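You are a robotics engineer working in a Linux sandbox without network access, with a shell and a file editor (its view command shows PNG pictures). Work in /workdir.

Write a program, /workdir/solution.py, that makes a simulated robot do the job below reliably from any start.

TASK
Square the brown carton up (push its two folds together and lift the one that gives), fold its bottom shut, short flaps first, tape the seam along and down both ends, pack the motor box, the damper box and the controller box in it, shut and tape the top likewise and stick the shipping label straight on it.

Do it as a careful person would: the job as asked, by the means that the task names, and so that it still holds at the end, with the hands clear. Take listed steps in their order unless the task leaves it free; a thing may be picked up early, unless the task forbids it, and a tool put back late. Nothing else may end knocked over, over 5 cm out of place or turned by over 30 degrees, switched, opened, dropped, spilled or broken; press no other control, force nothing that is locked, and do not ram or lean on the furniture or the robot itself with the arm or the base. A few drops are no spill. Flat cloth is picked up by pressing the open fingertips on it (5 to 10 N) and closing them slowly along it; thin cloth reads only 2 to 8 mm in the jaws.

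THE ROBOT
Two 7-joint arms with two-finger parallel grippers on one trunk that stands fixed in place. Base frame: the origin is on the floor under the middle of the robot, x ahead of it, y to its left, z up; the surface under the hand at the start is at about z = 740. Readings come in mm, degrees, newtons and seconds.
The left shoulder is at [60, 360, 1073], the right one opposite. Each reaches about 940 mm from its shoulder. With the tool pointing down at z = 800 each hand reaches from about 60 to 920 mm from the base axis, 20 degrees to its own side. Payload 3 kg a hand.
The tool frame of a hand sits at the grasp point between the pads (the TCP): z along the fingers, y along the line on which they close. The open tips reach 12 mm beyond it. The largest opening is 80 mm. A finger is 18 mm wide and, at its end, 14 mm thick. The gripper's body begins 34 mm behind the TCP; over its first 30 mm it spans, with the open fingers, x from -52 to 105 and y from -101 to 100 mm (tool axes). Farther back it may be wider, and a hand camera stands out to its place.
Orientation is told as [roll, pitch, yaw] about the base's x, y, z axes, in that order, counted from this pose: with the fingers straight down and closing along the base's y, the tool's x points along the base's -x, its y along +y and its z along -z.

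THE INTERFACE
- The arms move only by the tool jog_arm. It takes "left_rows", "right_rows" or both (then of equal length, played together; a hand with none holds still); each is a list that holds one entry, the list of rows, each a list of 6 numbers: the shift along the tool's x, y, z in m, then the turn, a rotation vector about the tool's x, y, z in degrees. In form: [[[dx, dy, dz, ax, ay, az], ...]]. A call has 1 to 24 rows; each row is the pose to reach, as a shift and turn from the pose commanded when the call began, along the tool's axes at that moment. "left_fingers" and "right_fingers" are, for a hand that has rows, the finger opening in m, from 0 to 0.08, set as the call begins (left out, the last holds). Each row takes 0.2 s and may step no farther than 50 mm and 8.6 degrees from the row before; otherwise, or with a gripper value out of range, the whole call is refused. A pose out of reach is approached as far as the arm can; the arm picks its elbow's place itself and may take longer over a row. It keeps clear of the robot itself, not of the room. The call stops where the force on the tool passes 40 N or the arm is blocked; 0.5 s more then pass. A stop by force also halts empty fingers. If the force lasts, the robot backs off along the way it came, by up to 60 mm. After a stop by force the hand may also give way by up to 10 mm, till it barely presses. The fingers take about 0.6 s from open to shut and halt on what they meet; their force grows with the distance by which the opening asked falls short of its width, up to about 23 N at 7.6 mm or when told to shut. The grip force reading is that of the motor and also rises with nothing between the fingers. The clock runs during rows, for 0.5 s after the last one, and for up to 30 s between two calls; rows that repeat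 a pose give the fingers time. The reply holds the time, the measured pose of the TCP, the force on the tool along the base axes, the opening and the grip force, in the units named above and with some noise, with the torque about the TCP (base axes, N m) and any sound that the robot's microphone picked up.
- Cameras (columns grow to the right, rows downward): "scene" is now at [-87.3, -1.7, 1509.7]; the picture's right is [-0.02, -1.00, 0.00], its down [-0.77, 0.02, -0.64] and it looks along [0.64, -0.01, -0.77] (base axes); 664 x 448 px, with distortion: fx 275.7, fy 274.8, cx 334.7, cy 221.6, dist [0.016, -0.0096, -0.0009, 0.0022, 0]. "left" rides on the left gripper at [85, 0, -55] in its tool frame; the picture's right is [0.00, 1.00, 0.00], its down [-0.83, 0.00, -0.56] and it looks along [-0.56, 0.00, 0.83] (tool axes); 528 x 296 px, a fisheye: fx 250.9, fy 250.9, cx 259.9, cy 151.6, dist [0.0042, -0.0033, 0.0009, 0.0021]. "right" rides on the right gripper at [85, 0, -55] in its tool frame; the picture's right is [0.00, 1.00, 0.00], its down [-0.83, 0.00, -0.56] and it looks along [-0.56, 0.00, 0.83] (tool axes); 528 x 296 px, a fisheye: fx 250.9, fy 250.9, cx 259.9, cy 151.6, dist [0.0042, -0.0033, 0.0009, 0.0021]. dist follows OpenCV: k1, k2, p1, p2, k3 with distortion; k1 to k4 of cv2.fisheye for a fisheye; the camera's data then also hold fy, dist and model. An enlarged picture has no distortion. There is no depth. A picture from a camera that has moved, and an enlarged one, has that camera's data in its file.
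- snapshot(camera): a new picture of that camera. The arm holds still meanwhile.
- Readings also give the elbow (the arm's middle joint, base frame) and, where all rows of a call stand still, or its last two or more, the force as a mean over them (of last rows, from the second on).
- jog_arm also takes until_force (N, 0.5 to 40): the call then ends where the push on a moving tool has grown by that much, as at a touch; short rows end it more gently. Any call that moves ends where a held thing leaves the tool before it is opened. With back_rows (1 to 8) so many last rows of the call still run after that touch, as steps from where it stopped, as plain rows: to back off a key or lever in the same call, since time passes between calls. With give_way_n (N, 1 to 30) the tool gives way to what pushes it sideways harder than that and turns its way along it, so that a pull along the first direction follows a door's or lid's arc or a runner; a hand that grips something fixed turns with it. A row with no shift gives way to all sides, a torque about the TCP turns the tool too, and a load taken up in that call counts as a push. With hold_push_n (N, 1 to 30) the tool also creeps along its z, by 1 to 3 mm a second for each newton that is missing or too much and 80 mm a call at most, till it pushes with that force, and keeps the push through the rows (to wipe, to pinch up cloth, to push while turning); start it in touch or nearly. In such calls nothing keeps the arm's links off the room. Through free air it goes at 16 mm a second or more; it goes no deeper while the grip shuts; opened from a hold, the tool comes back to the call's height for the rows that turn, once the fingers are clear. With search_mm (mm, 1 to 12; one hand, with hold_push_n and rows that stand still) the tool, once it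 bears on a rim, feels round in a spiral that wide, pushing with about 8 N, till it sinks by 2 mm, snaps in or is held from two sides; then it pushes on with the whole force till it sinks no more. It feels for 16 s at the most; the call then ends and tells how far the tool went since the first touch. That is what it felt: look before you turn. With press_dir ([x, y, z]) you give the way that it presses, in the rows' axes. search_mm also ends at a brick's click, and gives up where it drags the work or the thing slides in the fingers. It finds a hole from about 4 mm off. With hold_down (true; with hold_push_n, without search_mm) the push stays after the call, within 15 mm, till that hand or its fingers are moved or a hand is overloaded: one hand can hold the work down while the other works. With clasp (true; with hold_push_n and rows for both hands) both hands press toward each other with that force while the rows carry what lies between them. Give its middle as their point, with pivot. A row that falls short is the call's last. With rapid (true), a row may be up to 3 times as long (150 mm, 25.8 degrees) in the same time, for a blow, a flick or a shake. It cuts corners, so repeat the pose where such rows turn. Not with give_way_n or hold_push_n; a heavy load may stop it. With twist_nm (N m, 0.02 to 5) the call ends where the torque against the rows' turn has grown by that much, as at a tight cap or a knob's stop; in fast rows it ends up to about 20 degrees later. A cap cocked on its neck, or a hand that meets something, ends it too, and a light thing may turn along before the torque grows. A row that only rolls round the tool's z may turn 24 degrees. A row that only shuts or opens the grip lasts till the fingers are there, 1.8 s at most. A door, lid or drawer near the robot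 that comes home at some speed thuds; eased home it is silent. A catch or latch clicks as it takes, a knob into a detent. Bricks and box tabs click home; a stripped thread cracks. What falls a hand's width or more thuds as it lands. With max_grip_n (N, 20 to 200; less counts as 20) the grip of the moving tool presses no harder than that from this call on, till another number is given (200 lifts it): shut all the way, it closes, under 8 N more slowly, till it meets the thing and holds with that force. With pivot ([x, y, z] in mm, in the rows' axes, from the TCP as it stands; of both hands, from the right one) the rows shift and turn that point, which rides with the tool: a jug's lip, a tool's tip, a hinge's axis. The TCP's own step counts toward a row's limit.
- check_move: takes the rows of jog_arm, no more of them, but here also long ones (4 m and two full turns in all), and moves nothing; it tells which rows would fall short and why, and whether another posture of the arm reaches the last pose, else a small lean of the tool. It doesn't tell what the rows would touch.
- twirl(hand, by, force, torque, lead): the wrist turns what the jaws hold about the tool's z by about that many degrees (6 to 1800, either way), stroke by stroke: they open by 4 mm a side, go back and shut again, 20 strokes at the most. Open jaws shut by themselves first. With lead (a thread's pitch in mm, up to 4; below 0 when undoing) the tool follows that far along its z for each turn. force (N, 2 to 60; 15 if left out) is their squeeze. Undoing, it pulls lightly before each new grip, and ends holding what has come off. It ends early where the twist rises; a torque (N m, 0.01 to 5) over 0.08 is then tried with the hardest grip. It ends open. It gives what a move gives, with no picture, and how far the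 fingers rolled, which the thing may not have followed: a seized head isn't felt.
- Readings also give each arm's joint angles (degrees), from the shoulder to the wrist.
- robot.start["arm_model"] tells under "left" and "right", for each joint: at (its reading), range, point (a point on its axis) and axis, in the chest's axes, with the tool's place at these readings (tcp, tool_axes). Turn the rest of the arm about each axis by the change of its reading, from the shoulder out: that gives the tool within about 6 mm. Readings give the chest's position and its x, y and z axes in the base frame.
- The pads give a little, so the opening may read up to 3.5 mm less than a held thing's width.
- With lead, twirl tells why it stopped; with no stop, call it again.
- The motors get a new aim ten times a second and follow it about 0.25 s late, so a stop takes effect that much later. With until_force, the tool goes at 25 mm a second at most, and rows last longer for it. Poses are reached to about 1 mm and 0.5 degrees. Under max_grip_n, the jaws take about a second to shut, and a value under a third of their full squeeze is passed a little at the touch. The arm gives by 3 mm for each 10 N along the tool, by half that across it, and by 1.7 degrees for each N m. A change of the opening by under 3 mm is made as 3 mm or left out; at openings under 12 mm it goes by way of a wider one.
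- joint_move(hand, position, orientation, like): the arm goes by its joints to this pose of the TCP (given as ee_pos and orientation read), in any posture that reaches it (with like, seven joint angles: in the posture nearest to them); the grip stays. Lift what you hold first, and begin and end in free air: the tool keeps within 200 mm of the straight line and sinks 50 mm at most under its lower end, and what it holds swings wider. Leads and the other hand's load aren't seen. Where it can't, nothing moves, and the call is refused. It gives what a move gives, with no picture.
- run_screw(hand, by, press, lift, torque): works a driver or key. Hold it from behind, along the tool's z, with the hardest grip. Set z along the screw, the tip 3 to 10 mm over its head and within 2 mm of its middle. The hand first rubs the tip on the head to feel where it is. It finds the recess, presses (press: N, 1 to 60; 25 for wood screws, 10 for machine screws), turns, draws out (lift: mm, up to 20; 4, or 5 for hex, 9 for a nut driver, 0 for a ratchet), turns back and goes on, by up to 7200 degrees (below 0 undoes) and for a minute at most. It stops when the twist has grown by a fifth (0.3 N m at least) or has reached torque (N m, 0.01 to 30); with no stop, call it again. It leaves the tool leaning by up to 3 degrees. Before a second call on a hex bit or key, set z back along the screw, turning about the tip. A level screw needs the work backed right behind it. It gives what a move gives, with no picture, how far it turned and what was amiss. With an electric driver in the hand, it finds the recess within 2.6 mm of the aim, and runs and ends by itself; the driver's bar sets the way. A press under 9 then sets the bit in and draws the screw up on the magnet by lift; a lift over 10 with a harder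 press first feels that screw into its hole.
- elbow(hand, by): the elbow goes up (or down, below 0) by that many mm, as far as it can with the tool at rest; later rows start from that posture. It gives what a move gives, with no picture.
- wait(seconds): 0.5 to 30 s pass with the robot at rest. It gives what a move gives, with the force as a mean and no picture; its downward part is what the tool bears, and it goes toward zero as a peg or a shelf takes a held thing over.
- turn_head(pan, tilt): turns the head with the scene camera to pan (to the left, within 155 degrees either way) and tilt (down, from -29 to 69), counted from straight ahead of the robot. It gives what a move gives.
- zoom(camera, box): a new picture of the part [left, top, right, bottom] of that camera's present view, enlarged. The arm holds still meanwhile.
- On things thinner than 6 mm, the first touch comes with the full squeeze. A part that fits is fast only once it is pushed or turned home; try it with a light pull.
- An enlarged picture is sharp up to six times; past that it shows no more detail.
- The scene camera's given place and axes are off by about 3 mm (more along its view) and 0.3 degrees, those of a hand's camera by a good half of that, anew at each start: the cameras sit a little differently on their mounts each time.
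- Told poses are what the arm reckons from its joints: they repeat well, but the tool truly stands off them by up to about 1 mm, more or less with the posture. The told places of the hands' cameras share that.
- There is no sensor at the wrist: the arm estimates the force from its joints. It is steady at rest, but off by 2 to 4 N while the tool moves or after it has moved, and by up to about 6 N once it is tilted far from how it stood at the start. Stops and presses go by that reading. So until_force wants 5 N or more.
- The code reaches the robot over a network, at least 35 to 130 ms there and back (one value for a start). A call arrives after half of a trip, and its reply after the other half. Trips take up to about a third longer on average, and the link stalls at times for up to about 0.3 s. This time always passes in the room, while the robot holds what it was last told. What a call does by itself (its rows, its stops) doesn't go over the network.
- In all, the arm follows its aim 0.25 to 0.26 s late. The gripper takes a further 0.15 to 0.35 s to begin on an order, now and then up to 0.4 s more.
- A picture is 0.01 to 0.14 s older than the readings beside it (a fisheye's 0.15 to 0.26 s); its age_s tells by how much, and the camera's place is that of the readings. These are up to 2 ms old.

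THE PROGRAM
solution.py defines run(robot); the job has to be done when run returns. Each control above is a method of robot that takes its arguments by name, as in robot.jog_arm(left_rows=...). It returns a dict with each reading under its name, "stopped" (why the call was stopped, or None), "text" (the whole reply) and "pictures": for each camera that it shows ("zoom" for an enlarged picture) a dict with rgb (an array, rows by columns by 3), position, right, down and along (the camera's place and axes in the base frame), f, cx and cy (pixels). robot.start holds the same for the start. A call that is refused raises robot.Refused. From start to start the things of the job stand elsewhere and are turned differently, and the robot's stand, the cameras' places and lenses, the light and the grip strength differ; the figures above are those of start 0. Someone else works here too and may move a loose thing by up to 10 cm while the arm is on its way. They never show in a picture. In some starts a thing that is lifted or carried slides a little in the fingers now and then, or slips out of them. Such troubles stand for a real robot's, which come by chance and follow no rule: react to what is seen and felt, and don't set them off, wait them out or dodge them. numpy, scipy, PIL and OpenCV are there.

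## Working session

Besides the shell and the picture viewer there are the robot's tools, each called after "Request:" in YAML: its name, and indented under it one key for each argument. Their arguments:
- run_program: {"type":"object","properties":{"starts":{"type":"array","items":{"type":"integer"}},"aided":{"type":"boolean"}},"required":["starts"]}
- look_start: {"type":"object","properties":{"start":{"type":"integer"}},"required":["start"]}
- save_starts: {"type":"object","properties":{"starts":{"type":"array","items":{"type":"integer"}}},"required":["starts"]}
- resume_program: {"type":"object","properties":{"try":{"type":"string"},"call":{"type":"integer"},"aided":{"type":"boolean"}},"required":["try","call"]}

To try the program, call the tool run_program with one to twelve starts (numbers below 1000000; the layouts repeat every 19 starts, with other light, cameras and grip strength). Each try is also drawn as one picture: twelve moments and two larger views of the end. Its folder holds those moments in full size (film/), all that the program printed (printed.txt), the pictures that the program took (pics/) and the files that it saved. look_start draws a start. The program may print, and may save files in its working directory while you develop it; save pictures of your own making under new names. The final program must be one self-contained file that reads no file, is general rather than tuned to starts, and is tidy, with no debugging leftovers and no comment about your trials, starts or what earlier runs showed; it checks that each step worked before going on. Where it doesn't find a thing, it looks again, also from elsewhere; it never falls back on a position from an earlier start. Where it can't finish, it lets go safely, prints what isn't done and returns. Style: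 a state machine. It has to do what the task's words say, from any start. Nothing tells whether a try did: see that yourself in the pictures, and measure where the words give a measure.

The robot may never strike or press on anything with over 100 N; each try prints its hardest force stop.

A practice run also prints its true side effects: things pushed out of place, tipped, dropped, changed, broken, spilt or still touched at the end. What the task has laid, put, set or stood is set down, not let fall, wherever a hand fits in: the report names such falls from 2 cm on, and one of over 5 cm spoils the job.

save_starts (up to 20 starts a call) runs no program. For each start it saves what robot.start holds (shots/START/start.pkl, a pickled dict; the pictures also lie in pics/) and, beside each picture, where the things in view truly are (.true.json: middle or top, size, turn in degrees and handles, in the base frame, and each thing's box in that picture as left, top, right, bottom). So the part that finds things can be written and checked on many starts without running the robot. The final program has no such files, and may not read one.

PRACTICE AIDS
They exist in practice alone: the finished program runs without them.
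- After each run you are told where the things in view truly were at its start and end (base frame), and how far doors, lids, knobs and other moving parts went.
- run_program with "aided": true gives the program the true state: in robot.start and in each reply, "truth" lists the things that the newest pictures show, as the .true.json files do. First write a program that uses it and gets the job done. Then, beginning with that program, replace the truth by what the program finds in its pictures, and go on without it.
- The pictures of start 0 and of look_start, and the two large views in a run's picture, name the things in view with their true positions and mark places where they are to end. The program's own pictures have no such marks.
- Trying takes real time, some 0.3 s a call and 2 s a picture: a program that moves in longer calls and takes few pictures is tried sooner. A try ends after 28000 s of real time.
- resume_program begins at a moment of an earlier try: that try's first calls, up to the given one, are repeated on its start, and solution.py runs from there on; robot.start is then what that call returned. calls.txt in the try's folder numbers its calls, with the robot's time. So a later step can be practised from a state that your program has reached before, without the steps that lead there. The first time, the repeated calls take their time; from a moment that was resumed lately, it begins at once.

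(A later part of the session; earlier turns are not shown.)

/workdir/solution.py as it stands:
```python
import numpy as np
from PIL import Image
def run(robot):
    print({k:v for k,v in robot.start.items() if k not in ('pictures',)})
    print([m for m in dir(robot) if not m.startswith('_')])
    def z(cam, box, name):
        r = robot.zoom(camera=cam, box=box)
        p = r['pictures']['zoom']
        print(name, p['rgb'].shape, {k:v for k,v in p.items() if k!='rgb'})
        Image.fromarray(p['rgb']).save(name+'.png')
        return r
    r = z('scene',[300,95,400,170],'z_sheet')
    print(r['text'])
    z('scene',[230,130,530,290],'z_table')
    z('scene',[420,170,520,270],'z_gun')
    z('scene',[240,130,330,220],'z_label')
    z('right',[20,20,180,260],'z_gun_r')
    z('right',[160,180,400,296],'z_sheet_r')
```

View /workdir/runs/002_start0/film.png

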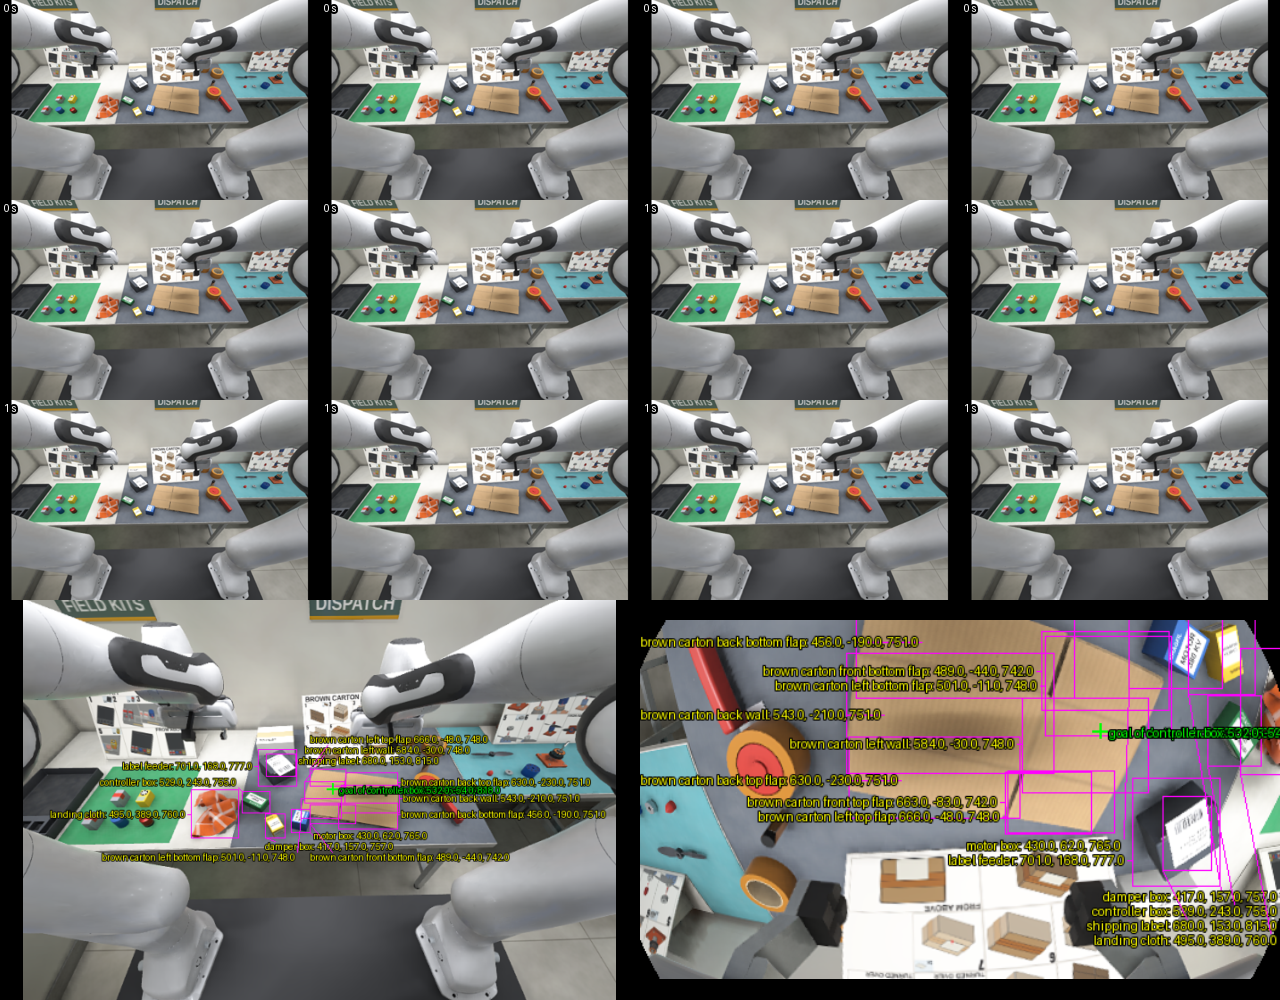

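View /workdir/runs/002_start0/z_sheet.png

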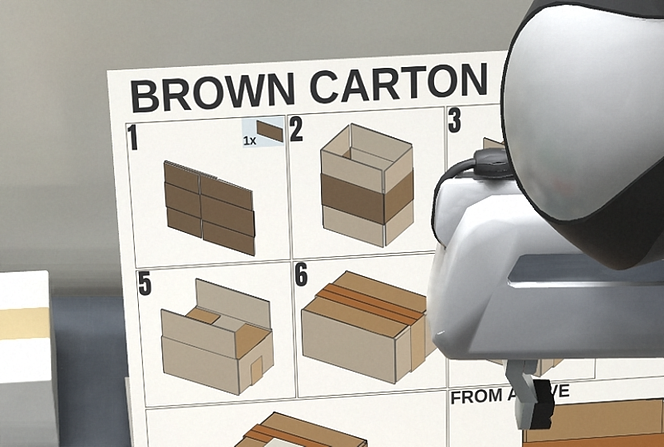

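View /workdir/runs/002_start0/z_table.png

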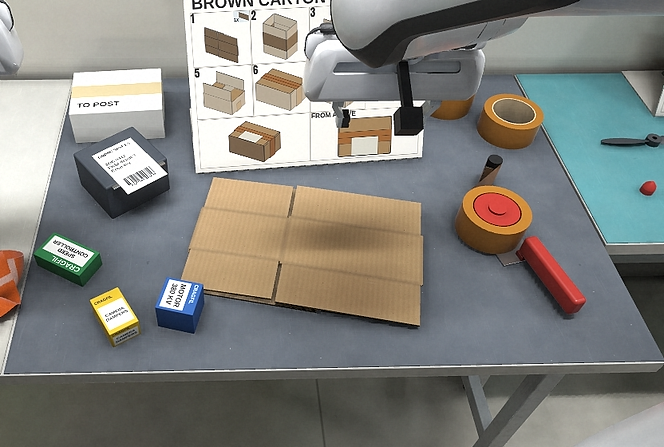

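View /workdir/runs/002_start0/z_gun.png

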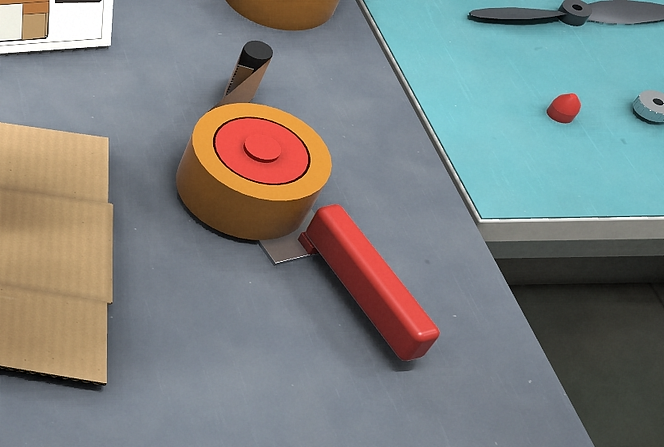

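View /workdir/runs/002_start0/z_label.png

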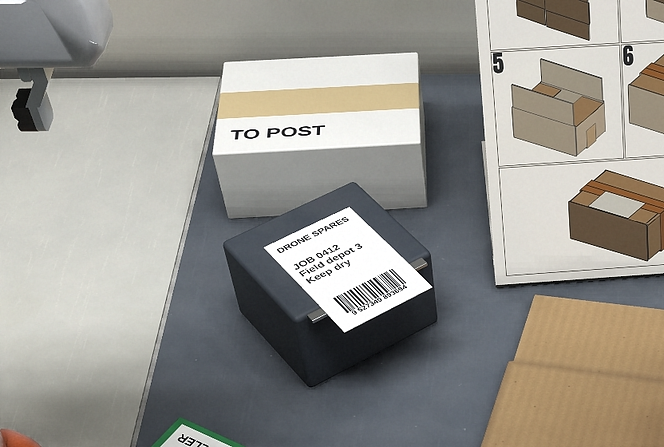

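View /workdir/runs/002_start0/z_gun_r.png

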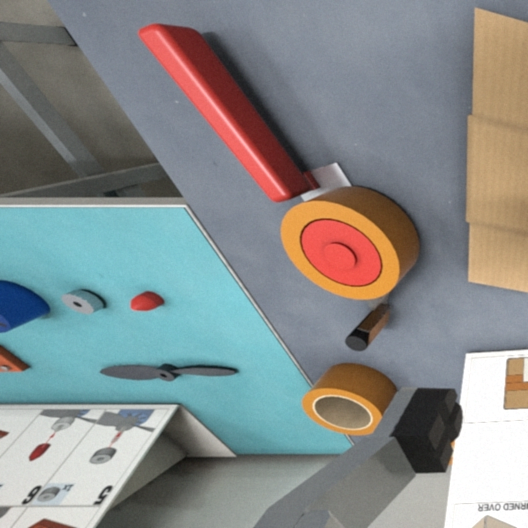

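```bash
cd /workdir; mkdir -p tmp; cat > tmp/mont.py <<'EOF'
import pickle, numpy as np, json
from PIL import Image, ImageDraw
ims=[]
for s in range(19):
    d=pickle.load(open(f'shots/{s}/start.pkl','rb'))
    im=Image.fromarray(d['pictures']['scene']['rgb']).crop((170,90,560,310)).resize((624,352),Image.LANCZOS)
    ImageDraw.Draw(im).text((5,5),str(s),fill=(255,0,0))
    ims.append(im)
    t=json.load(open(f'shots/{s}/pics/000_scene.true.json'))['things']
    print(s, d['left_ee_pos'], d['right_ee_pos'], d['chest position'], d['head pan, tilt'], d['pictures']['scene']['position'])
    for x in t:
        if x['name'] in('brown carton','motor box','damper box','controller box','shipping label','label feeder') or 'carton' not in x['name']:
            print('    ',x['name'],x.get('centre'),x.get('yaw'),x.get('size'))
for k in range(0,19,6):
    M=Image.new('RGB',(1248,1056))
    for i,im in enumerate(ims[k:k+6]): M.paste(im,((i%2)*624,(i//2)*352))
    M.save(f'tmp/m{k//6}.png')
EOF
python3 tmp/mont.py
```

```text
0 [541.6, 327.9, 1060.8] [522.3, -199.2, 1032.7] [-0.1, 0.1, 1072.9] [-1.2, 50.3] [ -87.3   -1.7 1509.7]
     brown carton [576.0, -64.0, 742.0] -103.0 [220.0, 101.0, 4.0]
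     motor box [430.0, 62.0, 765.0] 165.0 [56.0, 56.0, 50.0]
     damper box [417.0, 157.0, 757.0] -59.0 [45.0, 70.0, 35.0]
     controller box [529.0, 243.0, 755.0] 60.0 [90.0, 52.0, 30.0]
     shipping label [680.0, 153.0, 815.0] -53.0 [76.0, 114.0, 0.0]
     landing cloth [495.0, 389.0, 760.0] None None
     label feeder [701.0, 168.0, 777.0] -53.0 [120.0, 118.0, 75.0]
1 [495.0, 191.6, 1007.8] [633.4, -206.2, 1039.9] [-0.1, 0.2, 1072.9] [-5.0, 51.8] [ -89.    -6.5 1507.7]
     brown carton [431.0, -106.0, 742.0] -86.0 [220.0, 101.0, 4.0]
     motor box [466.0, 61.0, 765.0] -87.0 [56.0, 56.0, 50.0]
     damper box [433.0, 173.0, 757.0] -52.0 [45.0, 70.0, 35.0]
     controller box [552.0, 187.0, 755.0] 121.0 [90.0, 52.0, 30.0]
     shipping label [674.0, 153.0, 815.0] -73.0 [76.0, 114.0, 0.0]
     label feeder [699.0, 161.0, 777.0] -73.0 [120.0, 118.0, 75.0]
     landing cloth [495.0, 389.0, 760.0] None None
     red tape gun [592.0, -467.0, 769.0] 3.0 [307.0, 125.0, 58.0]
2 [608.6, 133.8, 1077.6] [554.5, -292.2, 1027.1] [0.0, 0.1, 1073.1] [-8.1, 52.8] [ -90.4  -10.4 1506.4]
     brown carton [423.0, -189.0, 742.0] -91.0 [220.0, 101.0, 4.0]
     motor box [383.0, -15.0, 765.0] -86.0 [56.0, 56.0, 50.0]
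     damper box [543.0, -23.0, 757.0] 125.0 [45.0, 70.0, 35.0]
     controller box [412.0, 149.0, 755.0] 49.0 [90.0, 52.0, 30.0]
     shipping label [595.0, 102.0, 815.0] -96.0 [76.0, 114.0, 0.0]
     label feeder [621.0, 100.0, 777.0] -96.0 [120.0, 118.0, 75.0]
     red tape gun [518.0, -567.0, 769.0] 5.0 [307.0, 125.0, 58.0]
3 [638.6, 140.8, 981.9] [481.1, -351.8, 1063.1] [0.0, -0.2, 1073.2] [-4.7, 45.8] [ -83.5   -6.6 1515.9]
     brown carton [587.0, -268.0, 742.0] -88.0 [220.0, 101.0, 4.0]
     motor box [621.0, 96.0, 765.0] 25.0 [56.0, 56.0, 50.0]
     damper box [525.0, 32.0, 757.0] 79.0 [45.0, 70.0, 35.0]
     controller box [577.0, -67.0, 755.0] 75.0 [90.0, 52.0, 30.0]
     shipping label [754.0, 33.0, 815.0] -80.0 [76.0, 114.0, 0.0]
     landing cloth [595.0, 239.0, 760.0] None None
     label feeder [780.0, 37.0, 777.0] -80.0 [120.0, 118.0, 75.0]
4 [497.9, 183.9, 1008.0] [638.7, -238.3, 1014.4] [-0.1, -0.1, 1073.0] [-3.4, 50.3] [ -87.4   -4.6 1509.7]
     brown carton [579.0, -89.0, 742.0] -70.0 [220.0, 101.0, 4.0]
     motor box [551.0, 87.0, 765.0] -105.0 [56.0, 56.0, 50.0]
     damper box [463.0, 248.0, 757.0] -79.0 [45.0, 70.0, 35.0]
     controller box [570.0, 234.0, 755.0] -155.0 [90.0, 52.0, 30.0]
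     shipping label [751.0, 125.0, 815.0] -87.0 [76.0, 114.0, 0.0]
     red tape gun [649.0, -423.0, 769.0] 12.0 [307.0, 125.0, 58.0]
     landing cloth [545.0, 389.0, 760.0] None None
5 [480.1, 70.9, 994.8] [532.9, -391.1, 1012.7] [-0.1, -0.1, 1072.9] [-14.0, 50.3] [ -89.5  -18.6 1509.7]
     brown carton [605.0, -264.0, 742.0] -85.0 [220.0, 101.0, 4.0]
     motor box [489.0, -48.0, 765.0] 121.0 [56.0, 56.0, 50.0]
     damper box [478.0, 47.0, 757.0] 40.0 [45.0, 70.0, 35.0]
     controller box [583.0, 98.0, 755.0] 84.0 [90.0, 52.0, 30.0]
     shipping label [697.0, -33.0, 815.0] -106.0 [76.0, 114.0, 0.0]
     landing cloth [545.0, 239.0, 760.0] None None
     label feeder [723.0, -40.0, 777.0] -106.0 [120.0, 118.0, 75.0]
6 [548.1, 131.2, 1018.5] [549.4, -423.5, 1023.9] [-0.1, -0.0, 1072.9] [-9.5, 44.0] [ -83.   -13.6 1518.4]
     brown carton [763.0, -235.0, 742.0] -91.0 [220.0, 101.0, 4.0]
     motor box [605.0, -23.0, 765.0] 107.0 [56.0, 56.0, 50.0]
     damper box [589.0, 74.0, 757.0] -15.0 [45.0, 70.0, 35.0]
     controller box [708.0, -13.0, 755.0] 90.0 [90.0, 52.0, 30.0]
     shipping label [832.0, -17.0, 815.0] -96.0 [76.0, 114.0, 0.0]
     landing cloth [645.0, 239.0, 760.0] None None
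     red tape gun [719.0, -633.0, 769.0] -6.0 [307.0, 125.0, 58.0]
     label feeder [858.0, -20.0, 777.0] -96.0 [120.0, 118.0, 75.0]
     spare motor [595.0, 480.0, 763.0] -90.0 [36.0, 36.0, 47.0]
7 [521.2, 312.7, 1031.2] [583.0, -166.1, 980.8] [-0.1, 0.0, 1072.8] [8.3, 48.9] [ -86.8   11.2 1511.6]
     brown carton [513.0, -38.0, 742.0] -84.0 [220.0, 101.0, 4.0]
     motor box [549.0, 139.0, 765.0] 103.0 [56.0, 56.0, 50.0]
     damper box [426.0, 315.0, 757.0] -177.0 [45.0, 70.0, 35.0]
     controller box [436.0, 162.0, 755.0] -165.0 [90.0, 52.0, 30.0]
     shipping label [638.0, 178.0, 815.0] -85.0 [76.0, 114.0, 0.0]
     red tape gun [598.0, -372.0, 769.0] 4.0 [307.0, 125.0, 58.0]
     landing cloth [495.0, 439.0, 760.0] None None
8 [628.8, 231.8, 1034.0] [578.0, -357.0, 1058.0] [0.0, 0.0, 1073.1] [-5.0, 44.6] [ -82.6   -7.2 1517.6]
     brown carton [710.0, -211.0, 742.0] -106.0 [220.0, 101.0, 4.0]
     motor box [546.0, -1.0, 765.0] 170.0 [56.0, 56.0, 50.0]
     damper box [595.0, 153.0, 757.0] 38.0 [45.0, 70.0, 35.0]
     controller box [706.0, 139.0, 755.0] -164.0 [90.0, 52.0, 30.0]
     shipping label [835.0, 80.0, 815.0] -121.0 [76.0, 114.0, 0.0]
     landing cloth [645.0, 289.0, 760.0] None None
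     label feeder [857.0, 67.0, 777.0] -121.0 [120.0, 118.0, 75.0]
     spare motor [595.0, 530.0, 763.0] -90.0 [36.0, 36.0, 47.0]
9 [590.2, 292.5, 1038.8] [618.9, -308.4, 1050.6] [-0.1, -0.2, 1073.0] [-2.0, 50.0] [ -87.    -2.6 1510.1]
     brown carton [638.0, -94.0, 742.0] -77.0 [220.0, 101.0, 4.0]
     motor box [510.0, 65.0, 765.0] 148.0 [56.0, 56.0, 50.0]
     damper box [456.0, 223.0, 757.0] -165.0 [45.0, 70.0, 35.0]
     controller box [604.0, 165.0, 755.0] 85.0 [90.0, 52.0, 30.0]
     shipping label [713.0, 154.0, 815.0] -97.0 [76.0, 114.0, 0.0]
     landing cloth [545.0, 389.0, 760.0] None None
     red tape gun [596.0, -459.0, 769.0] 31.0 [307.0, 125.0, 58.0]
     label feeder [738.0, 151.0, 777.0] -97.0 [120.0, 118.0, 75.0]
10 [617.3, 107.0, 1081.1] [463.8, -287.9, 1023.4] [0.0, 0.0, 1072.9] [-10.2, 51.0] [ -89.2  -13.5 1508.7]
     brown carton [612.0, -234.0, 742.0] -74.0 [220.0, 101.0, 4.0]
     motor box [476.0, -3.0, 765.0] -20.0 [56.0, 56.0, 50.0]
     damper box [389.0, 149.0, 757.0] -12.0 [45.0, 70.0, 35.0]
     controller box [486.0, 114.0, 755.0] 130.0 [90.0, 52.0, 30.0]
     shipping label [615.0, 37.0, 815.0] -87.0 [76.0, 114.0, 0.0]
     label feeder [641.0, 38.0, 777.0] -87.0 [120.0, 118.0, 75.0]
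     landing cloth [495.0, 289.0, 760.0] None None
11 [574.3, 147.7, 1039.3] [526.8, -317.5, 1042.2] [-0.1, 0.1, 1072.9] [-11.9, 48.3] [ -87.2  -16.1 1512.4]
     brown carton [595.0, -273.0, 742.0] -94.0 [220.0, 101.0, 4.0]
     motor box [498.0, 40.0, 765.0] 14.0 [56.0, 56.0, 50.0]
     damper box [607.0, 142.0, 757.0] -35.0 [45.0, 70.0, 35.0]
     controller box [580.0, -63.0, 755.0] 157.0 [90.0, 52.0, 30.0]
     shipping label [733.0, 71.0, 815.0] -83.0 [76.0, 114.0, 0.0]
     landing cloth [595.0, 289.0, 760.0] None None
     label feeder [759.0, 74.0, 777.0] -83.0 [120.0, 118.0, 75.0]
12 [517.0, 158.1, 1052.8] [451.1, -320.3, 1006.9] [0.1, 0.0, 1073.2] [-5.8, 49.1] [ -86.6   -8.  1511.3]
     motor box [392.0, -155.0, 765.0] -166.0 [56.0, 56.0, 50.0]
     damper box [426.0, 98.0, 757.0] -112.0 [45.0, 70.0, 35.0]
     controller box [551.0, 109.0, 755.0] 107.0 [90.0, 52.0, 30.0]
     shipping label [667.0, 78.0, 815.0] -56.0 [76.0, 114.0, 0.0]
     landing cloth [495.0, 289.0, 760.0] None None
     label feeder [688.0, 92.0, 777.0] -56.0 [120.0, 118.0, 75.0]
     red tape gun [587.0, -584.0, 769.0] -13.0 [307.0, 125.0, 58.0]
13 [407.0, 54.3, 1055.3] [451.4, -278.0, 1017.0] [0.2, -0.0, 1073.0] [-3.3, 46.9] [ -84.4   -4.7 1514.3]
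     motor box [486.0, -31.0, 765.0] 13.0 [56.0, 56.0, 50.0]
     damper box [485.0, 60.0, 757.0] -35.0 [45.0, 70.0, 35.0]
     controller box [604.0, 16.0, 755.0] -109.0 [90.0, 52.0, 30.0]
     shipping label [740.0, 5.0, 815.0] -90.0 [76.0, 114.0, 0.0]
     landing cloth [595.0, 239.0, 760.0] None None
14 [566.8, 113.0, 1041.5] [443.3, -322.2, 1023.2] [-0.0, 0.0, 1073.0] [-9.2, 44.8] [ -83.5  -13.1 1517.4]
     brown carton [591.0, -304.0, 742.0] -75.0 [220.0, 101.0, 4.0]
     motor box [571.0, -37.0, 765.0] -41.0 [56.0, 56.0, 50.0]
     damper box [616.0, 75.0, 757.0] -177.0 [45.0, 70.0, 35.0]
     controller box [723.0, -76.0, 755.0] 121.0 [90.0, 52.0, 30.0]
     shipping label [796.0, 60.0, 815.0] -65.0 [76.0, 114.0, 0.0]
     landing cloth [645.0, 239.0, 760.0] None None
     label feeder [820.0, 71.0, 777.0] -65.0 [120.0, 118.0, 75.0]
15 [563.6, 187.8, 1081.9] [498.5, -310.4, 1023.1] [0.1, 0.2, 1072.9] [-7.3, 48.6] [ -86.4   -9.9 1512. ]
     brown carton [723.0, -158.0, 742.0] -93.0 [220.0, 101.0, 4.0]
     motor box [499.0, -25.0, 765.0] -103.0 [56.0, 56.0, 50.0]
     damper box [505.0, 152.0, 757.0] 55.0 [45.0, 70.0, 35.0]
     controller box [609.0, 59.0, 755.0] -87.0 [90.0, 52.0, 30.0]
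     shipping label [767.0, 56.0, 815.0] -85.0 [76.0, 114.0, 0.0]
     landing cloth [595.0, 289.0, 760.0] None None
     red tape gun [660.0, -573.0, 769.0] 11.0 [307.0, 125.0, 58.0]
     label feeder [793.0, 58.0, 777.0] -85.0 [120.0, 118.0, 75.0]
16 [633.4, 291.1, 1002.1] [531.0, -275.6, 1082.2] [0.1, 0.0, 1072.9] [-4.7, 48.8] [ -86.2   -6.4 1511.8]
     brown carton [524.0, -113.0, 742.0] -83.0 [220.0, 101.0, 4.0]
     motor box [469.0, 102.0, 765.0] -123.0 [56.0, 56.0, 50.0]
     damper box [526.0, 216.0, 757.0] 89.0 [45.0, 70.0, 35.0]
     controller box [573.0, 78.0, 755.0] -50.0 [90.0, 52.0, 30.0]
     shipping label [703.0, 40.0, 815.0] -99.0 [76.0, 114.0, 0.0]
     landing cloth [545.0, 339.0, 760.0] None None
     label feeder [729.0, 36.0, 777.0] -99.0 [120.0, 118.0, 75.0]
17 [482.7, 49.8, 1020.2] [497.7, -415.5, 1048.9] [-0.1, -0.0, 1073.1] [-8.3, 51.7] [ -89.4  -11.  1507.9]
     brown carton [465.0, -240.0, 742.0] -90.0 [220.0, 101.0, 4.0]
     motor box [637.0, -131.0, 765.0] -54.0 [56.0, 56.0, 50.0]
     damper box [384.0, 66.0, 757.0] -169.0 [45.0, 70.0, 35.0]
     controller box [460.0, -72.0, 755.0] 76.0 [90.0, 52.0, 30.0]
     shipping label [590.0, 5.0, 815.0] -90.0 [76.0, 114.0, 0.0]
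     label feeder [616.0, 5.0, 777.0] -90.0 [120.0, 118.0, 75.0]
     landing cloth [445.0, 239.0, 760.0] None None
     red tape gun [499.0, -628.0, 769.0] 5.0 [307.0, 125.0, 58.0]
18 [468.7, 244.5, 1085.0] [478.6, -186.1, 1054.5] [-0.1, 0.1, 1073.2] [-1.7, 53.1] [ -90.    -2.2 1506.1]
     brown carton [523.0, -67.0, 742.0] -86.0 [220.0, 101.0, 4.0]
     motor box [333.0, 97.0, 765.0] 139.0 [56.0, 56.0, 50.0]
     damper box [363.0, 200.0, 757.0] 145.0 [45.0, 70.0, 35.0]
     controller box [476.0, 135.0, 755.0] -130.0 [90.0, 52.0, 30.0]
     shipping label [619.0, 131.0, 815.0] -54.0 [76.0, 114.0, 0.0]
     landing cloth [445.0, 389.0, 760.0] None None
     label feeder [640.0, 146.0, 777.0] -54.0 [120.0, 118.0, 75.0]
```

View /workdir/tmp/m0.png

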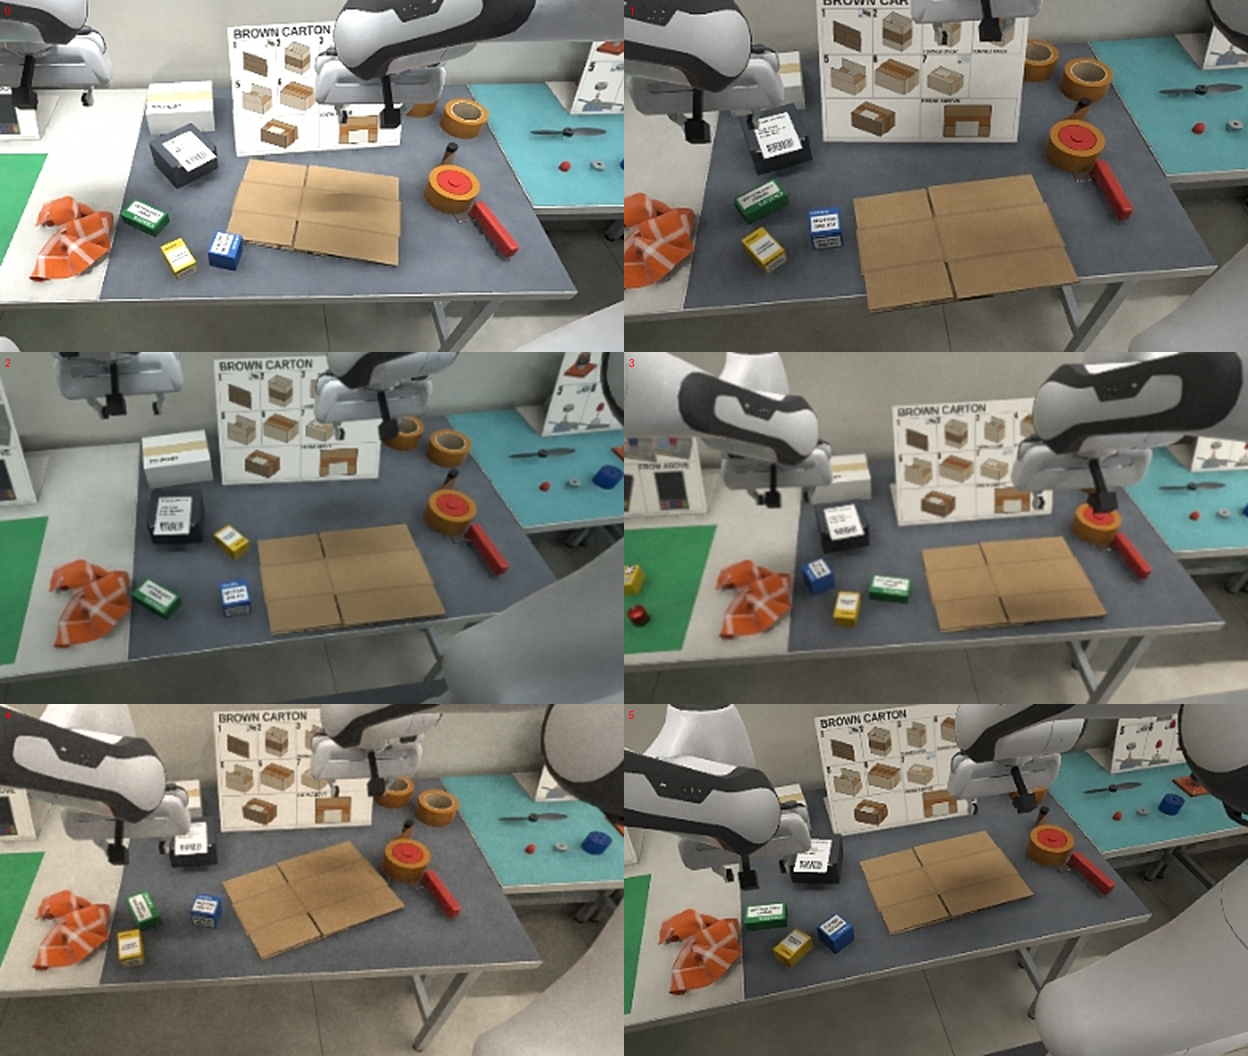

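View /workdir/tmp/m1.png

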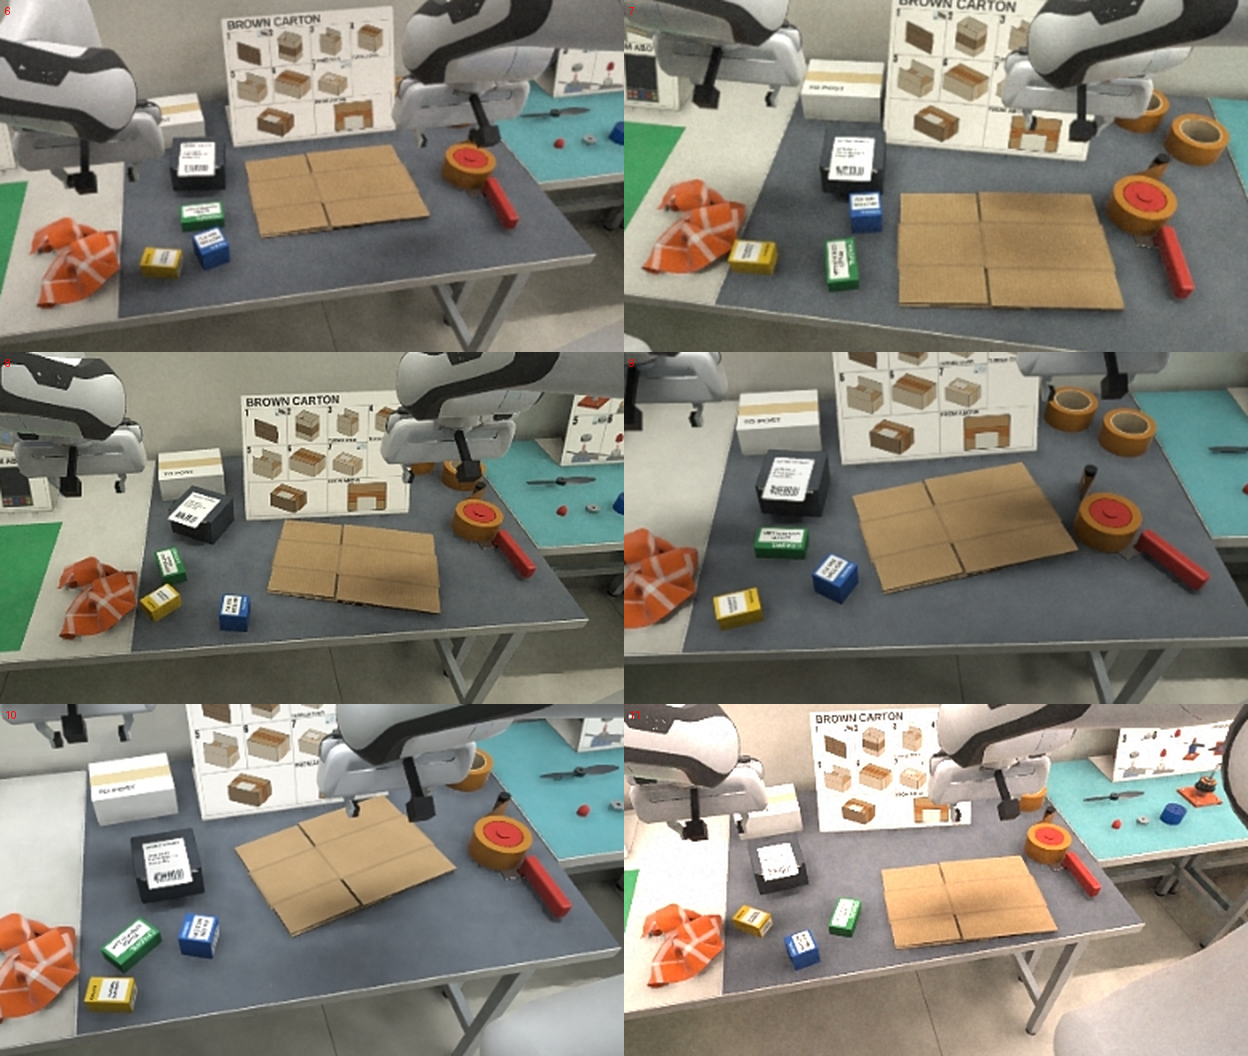

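View /workdir/tmp/m2.png

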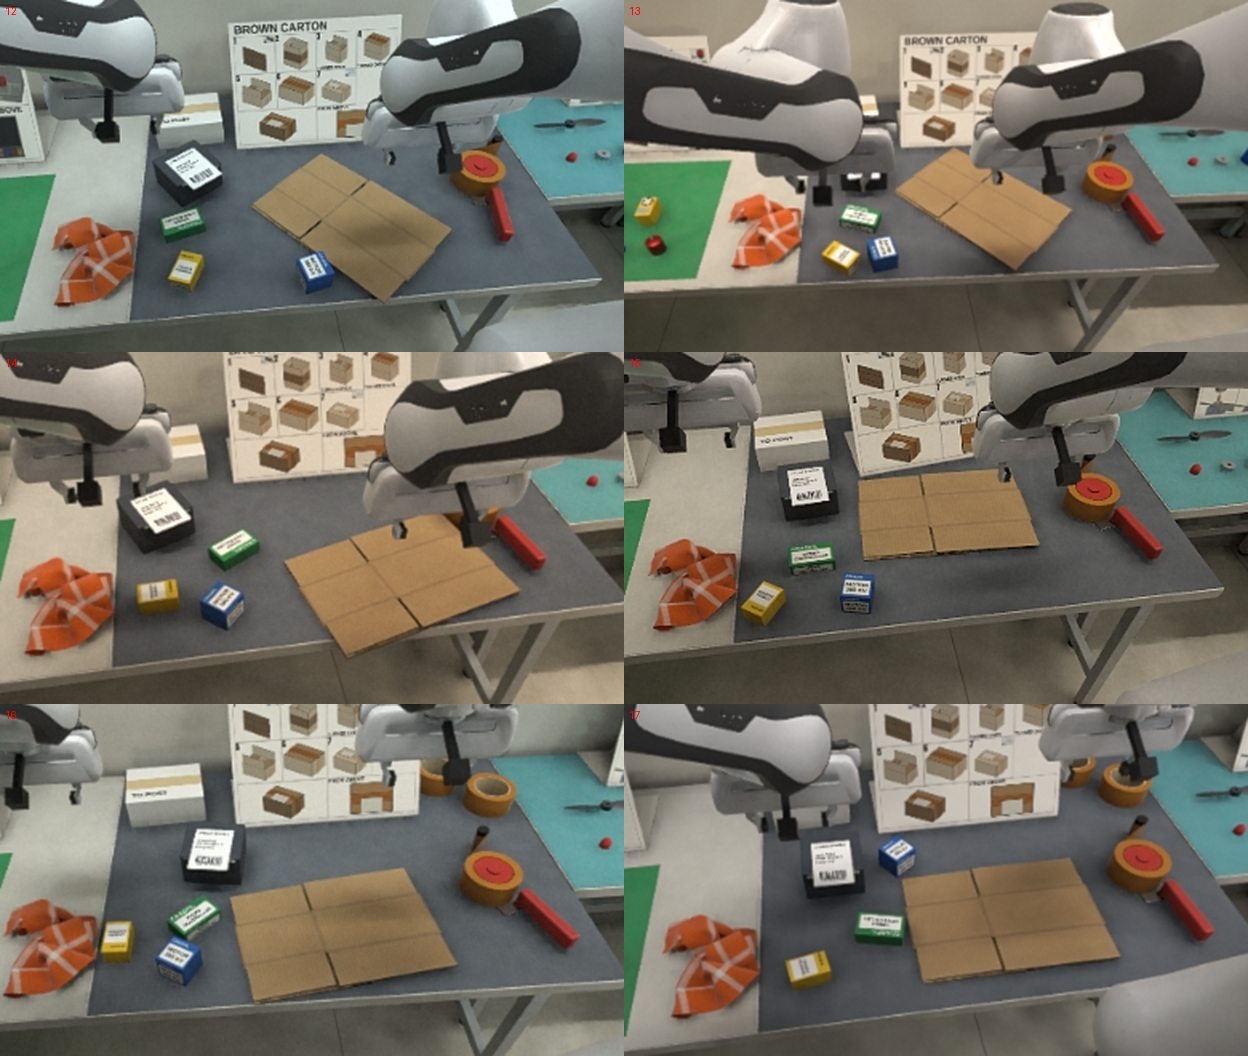

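```bash
cd /workdir; mkdir -p dev; cat > dev/lib0.py <<'EOF'
import numpy as np, cv2, json
from scipy.spatial.transform import Rotation as Rot
from PIL import Image
R0 = np.diag([-1.0, 1.0, -1.0])
def rpy2R(o): return Rot.from_euler('xyz', o, degrees=True).as_matrix() @ R0
def R2rpy(R): return Rot.from_matrix(R @ R0).as_euler('xyz', degrees=True)
def unit(v): v=np.asarray(v,float); return v/np.linalg.norm(v)
def frame(z, y):
    z=unit(z); y=np.asarray(y,float); y=unit(y-z*(y@z)); return np.column_stack([np.cross(y,z),y,z])
def rot(axis,deg): return Rot.from_rotvec(unit(axis)*np.radians(deg)).as_matrix()
class Bot:
    def __init__(s, robot):
        s.robot=robot; s.r=robot.start
        s.cmd={h:s.pose(h) for h in ('left','right')}
    def pose(s,h): return np.array(s.r[h+'_ee_pos'],float), rpy2R(s.r[h+'_orientation'])
    def force(s,h): return np.array(s.r[h+'_wrist_force'],float)
    def interp(s,a,b,step=40,ang=7):
        rv=Rot.from_matrix(a[1].T@b[1]).as_rotvec()
        n=max(1,int(np.ceil(max(np.linalg.norm(b[0]-a[0])/step,np.degrees(np.linalg.norm(rv))/ang))))
        return n,rv
    def play(s,paths,fingers=None,**kw):
        n=max(len(p) for p in paths.values())
        for k in range(0,n,24):
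            a=dict(kw)
            ends={}
            for h,p in paths.items():
                p=list(p)+[p[-1]]*(n-len(p))
                p0,R=s.cmd[h]
                a[h+'_rows']=[[list(map(float,R.T@(q-p0)/1000))+list(map(float,np.degrees(Rot.from_matrix(R.T@Q).as_rotvec()))) for q,Q in p[k:k+24]]]
                ends[h]=p[k:k+24][-1]
                if fingers and h in fingers and k==0: a[h+'_fingers']=fingers[h]/1000
            s.r=s.robot.jog_arm(**a)
            if s.r['stopped']:
                print('STOP',s.r['stopped'])
                for h in paths: s.cmd[h]=s.pose(h)
                return s.r
            for h in paths: s.cmd[h]=ends[h]
        return s.r
    def move(s,left=None,right=None,step=40,ang=7,fingers=None,**kw):
        T={h:t for h,t in (('left',left),('right',right)) if t is not None}
        T={h:(np.array(t[0],float), s.cmd[h][1] if t[1] is None else t[1]) for h,t in T.items()}
        n=max(s.interp(s.cmd[h],T[h],step,ang)[0] for h in T)
        paths={}
        for h in T:
            a=s.cmd[h]; rv=s.interp(a,T[h])[1]
            paths[h]=[(a[0]+(T[h][0]-a[0])*k/n, a[1]@Rot.from_rotvec(rv*k/n).as_matrix()) for k in range(1,n+1)]
        return s.play(paths,fingers,**kw)
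    def show(s,tag=''):
        r=s.r
        print(tag,'t',r['clock'],*[f"| {h[0]} {r[h+'_ee_pos']} {r[h+'_orientation']} F{r[h+'_wrist_force']} w{r[h+'_grip_width']}" for h in('left','right')], r['stopped'] or '')
    def save(s,p,name):
        Image.fromarray(p['rgb']).save(name+'.png')
        json.dump({k:(v.tolist() if hasattr(v,'tolist') else v) for k,v in p.items() if k!='rgb'},open(name+'.json','w'))
    def zoom(s,cam,box,name):
        r=s.robot.zoom(camera=cam,box=[int(x) for x in box]); s.save(r['pictures']['zoom'],name); return r
    def snap(s,cam,name):
        r=s.robot.snapshot(camera=cam); s.save(r['pictures'][cam],name); return r
    def look(s,h,cam_pos,target,up):
        """put the hand camera at cam_pos looking at the target; `up` ~ tool +x"""
        al=unit(np.array(target,float)-cam_pos); u=unit(np.array(up,float)-al*(np.array(up,float)@al))
        C=np.column_stack([np.cross(-u,al),-u,al])
        Ct=np.column_stack([[0,1,0],unit([-.827,0,-.562]),unit([-.562,0,.827])])
        R=C@Ct.T
        return np.array(cam_pos,float)-R@np.array([85,0,-55.]),R
EOF
cat > dev/t.py <<'EOF'
def run(robot):
    b=Bot(robot)
    r=b.move(right=([400,-450,1050],None),left=([450,450,1050],None))
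    print(r['text']); print(list(r.keys()), list(r['pictures'].keys()))
    b.zoom('scene',[300,95,410,190],'sheet')
    b.zoom('scene',[345,100,410,150],'sheet2')
    b.zoom('scene',[305,145,405,195],'sheet3')
    g=np.array([640,-440,769.])
    for i,(c,up) in enumerate([((600,-440,1050),(-1,0,0)),((600,-300,950),(-1,0,0)),((600,-600,950),(-1,0,0))]):
        b.move(right=b.look('right',np.array(c,float),g,up)); b.show()
        b.snap('right',f'g{i}')
        b.zoom('right',[150,40,370,260],f'gz{i}')
    print(b.r.get('truth'))
EOF
cat dev/lib0.py dev/t.py > solution.py
```

```text
(no output)
```

Request:
run_program:
  starts: [0]
  aided: true

```text
start 0: the program ran to its end; ended at 11 s after 13 calls; force stops 0; side effects: none; picture: runs/003_start0/film.png
truly, at the start (base frame, mm): brown carton middle [576.0, -64.0, 742.0], turned -103.0 degrees; motor box middle [430.0, 62.0, 765.0], turned 165.0 degrees; brown carton inside top [532.0, -54.0, 818.0], turned -103.0 degrees; damper box middle [417.0, 157.0, 757.0], turned -59.0 degrees; controller box middle [529.0, 243.0, 755.0], turned 60.0 degrees; shipping label middle [680.0, 153.0, 815.0], turned -53.0 degrees; brown carton back wall middle [543.0, -210.0, 751.0], turned to 178.0 degrees (shut 90.0, open 0.0); brown carton back bottom flap middle [456.0, -190.0, 751.0], turned to 0.0 degrees (shut 90.0, open 0.0); brown carton back top flap middle [630.0, -230.0, 751.0], turned to 0.0 degrees (shut 90.0, open 0.0); landing cloth middle [495.0, 389.0, 760.0], its own corners [[521.0, 489.0, 741.0], [556.0, 410.0, 756.0], [526.0, 338.0, 782.0], [378.0, 426.0, 741.0]], 23% lying open; brown carton front bottom flap middle [489.0, -44.0, 742.0], turned to 0.0 degrees (shut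 90.0, open 0.0); brown carton left wall middle [584.0, -30.0, 748.0], turned to 2.0 degrees (shut 90.0, open 0.0); brown carton left bottom flap middle [501.0, -11.0, 748.0], turned to 0.0 degrees (shut 90.0, open 0.0); brown carton front top flap middle [663.0, -83.0, 742.0], turned to 0.0 degrees (shut 90.0, open 0.0); brown carton left top flap middle [666.0, -48.0, 748.0], turned to 0.0 degrees (shut 90.0, open 0.0); label feeder middle [701.0, 168.0, 777.0], turned -53.0 degrees
truly, at the end (base frame, mm): brown carton middle [576.0, -64.0, 742.0], turned -103.0 degrees; motor box middle [430.0, 62.0, 765.0], turned 165.0 degrees; brown carton inside top [532.0, -54.0, 818.0], turned -103.0 degrees; damper box middle [417.0, 157.0, 757.0], turned -59.0 degrees; controller box middle [529.0, 243.0, 755.0], turned 60.0 degrees; shipping label middle [680.0, 153.0, 815.0], turned -53.0 degrees; red tape gun middle [554.0, -462.0, 769.0], turned 14.0 degrees; spare tape roll middle [845.0, -555.0, 764.0], turned -90.0 degrees; spinner cap middle [675.0, -755.0, 751.0], turned -90.0 degrees; landing cloth middle [495.0, 389.0, 760.0], its own corners [[521.0, 489.0, 741.0], [556.0, 410.0, 756.0], [526.0, 338.0, 782.0], [378.0, 426.0, 741.0]], 23% lying open; brown carton right top flap middle [618.0, -263.0, 744.0], turned to -0.0 degrees (shut 90.0, open 0.0); spare tape roll middle [935.0, -455.0, 764.0], turned -90.0 degrees; knurled shaft nut middle [675.0, -835.0, 747.0], turned -90.0 degrees; spare motor middle [445.0, 630.0, 763.0], turned -90.0 degrees; brown carton back top flap middle [630.0, -230.0, 751.0], turned to 0.0 degrees (shut 90.0, open 0.0); long propeller middle [805.0, -825.0, 746.0], turned -90.0 degrees
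truly, parts that move: brown carton back wall turns from 90 (shut) to 0 (open) degrees: 178 at the start, 178 to 178 on the way, 178 at the end; brown carton back bottom flap turns from 90 (shut) to 0 (open) degrees: 0 at the start, 0 to 0 on the way, 0 at the end; brown carton back top flap turns from 90 (shut) to 0 (open) degrees: 0 at the start, 0 to 0 on the way, 0 at the end; brown carton front bottom flap turns from 90 (shut) to 0 (open) degrees: 0 at the start, 0 to 0 on the way, 0 at the end; brown carton left wall turns from 90 (shut) to 0 (open) degrees: 2 at the start, 2 to 2 on the way, 2 at the end; brown carton left bottom flap turns from 90 (shut) to 0 (open) degrees: 0 at the start, 0 to 0 on the way, 0 at the end; brown carton front top flap turns from 90 (shut) to 0 (open) degrees: 0 at the start, 0 to 0 on the way, 0 at the end; brown carton left top flap turns from 90 (shut) to 0 (open) degrees: 0 at the start, 0 to 0 on the way, 0 at the end
w': -103.0, 'tilt': 0, 'foot_top_z': [740.0, 743.0]}, {'name': 'motor box', 'centre': [430.0, 62.0, 765.0], 'size': [56.0, 56.0, 50.0], 'yaw': 165.0, 'tilt': 0, 'foot_top_z': [740.0, 790.0]}, {'name': 'brown carton inside', 'top': [532.0, -54.0, 818.0], 'size': [208.0, 138.0], 'yaw': -103.0}, {'name': 'damper box', 'centre': [417.0, 157.0, 757.0], 'size': [45.0, 70.0, 35.0], 'yaw': -59.0, 'tilt': 0, 'foot_top_z': [740.0, 775.0]}, {'name': 'controller box', 'centre': [529.0, 243.0, 755.0], 'size': [90.0, 52.0, 30.0], 'yaw': 60.0, 'tilt': 0, 'foot_top_z': [740.0, 770.0]}, {'name': 'shipping label', 'centre': [680.0, 153.0, 815.0], 'size': [76.0, 114.0, 0.0], 'yaw': -53.0, 'tilt': 0, 'foot_top_z': [814.0, 816.0]}, {'name': 'red tape gun', 'centre': [554.0, -462.0, 769.0], 'size': [307.0, 125.0, 58.0], 'yaw': 14.0,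 'tilt': 0, 'foot_top_z': [740.0, 798.0], 'handles': [[468.0, -502.0, 769.0]]}, {'name': 'spare tape roll', 'centre': [845.0, -555.0, 764.0], 'size': [108.0, 108.0, 48.0], 'yaw': -90.0, 'tilt': 0, 'foot_top_z': [740.0, 788.0]}, {'name': 'spinner cap', 'centre': [675.0, -755.0, 751.0], 'size': [22.0, 22.0, 23.0], 'yaw': -90.0, 'tilt': 0, 'foot_top_z': [740.0, 763.0]}, {'name': 'landing cloth', 'centre': [495.0, 389.0, 760.0], 'corners': [[381.0, 452.0, 753.0], [431.0, 314.0, 758.0], [543.0, 324.0, 760.0], [579.0, 479.0, 753.0]], 'top_z': 797.0, 'own_corners': [[521.0, 489.0, 741.0], [556.0, 410.0, 756.0], [526.0, 338.0, 782.0], [378.0, 426.0, 741.0]], 'lies_open': 0.23}, {'name': 'spare tape roll', 'centre': [935.0, -455.0, 764.0], 'size': [108.0, 108.0, 48.0], 'yaw': -90.0, 'tilt': 0, 'foot_top_z': [740.0, 788.0]}, {'name': 'knurled shaft nut', 'centre': [675.0, -835.0, 747.0], 'size': [30.0, 30.0, 14.0], 'yaw': -90.0, 'tilt': 0, 'foot_top_z': [740.0, 754.0]}, {'name': 'brown carton back top flap', 'centre': [630.0, -230.0, 751.0], 'handles': [[659.0, -236.0, 751.0]], 'moves': 'turns', 'axis': [0.22, 0.98, 0.0], 'pivot': [592.0, -221.0, 751.0], 'now': 0.0, 'shut_open': [90.0, 0.0]}, {'name': 'spare motor', 'centre': [445.0, 630.0, 763.0], 'size': [36.0, 36.0, 47.0], 'yaw': -90.0, 'tilt': 0, 'foot_top_z': [740.0, 787.0]}, {'name': 'long propeller', 'centre': [805.0, -825.0, 746.0], 'size': [200.0, 26.0, 12.0], 'yaw': -90.0, 'tilt': 0, 'foot_top_z': [740.0, 752.0]}, {'name': 'brown carton back wall', 'centre': [543.0, -210.0, 751.0], 'moves': 'turns', 'axis': [-0.98, 0.22, 0.0], 'pivot': [519.0, -317.0, 749.0], 'now': 178.0, 'shut_open': [90.0, 0.0]}]
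```

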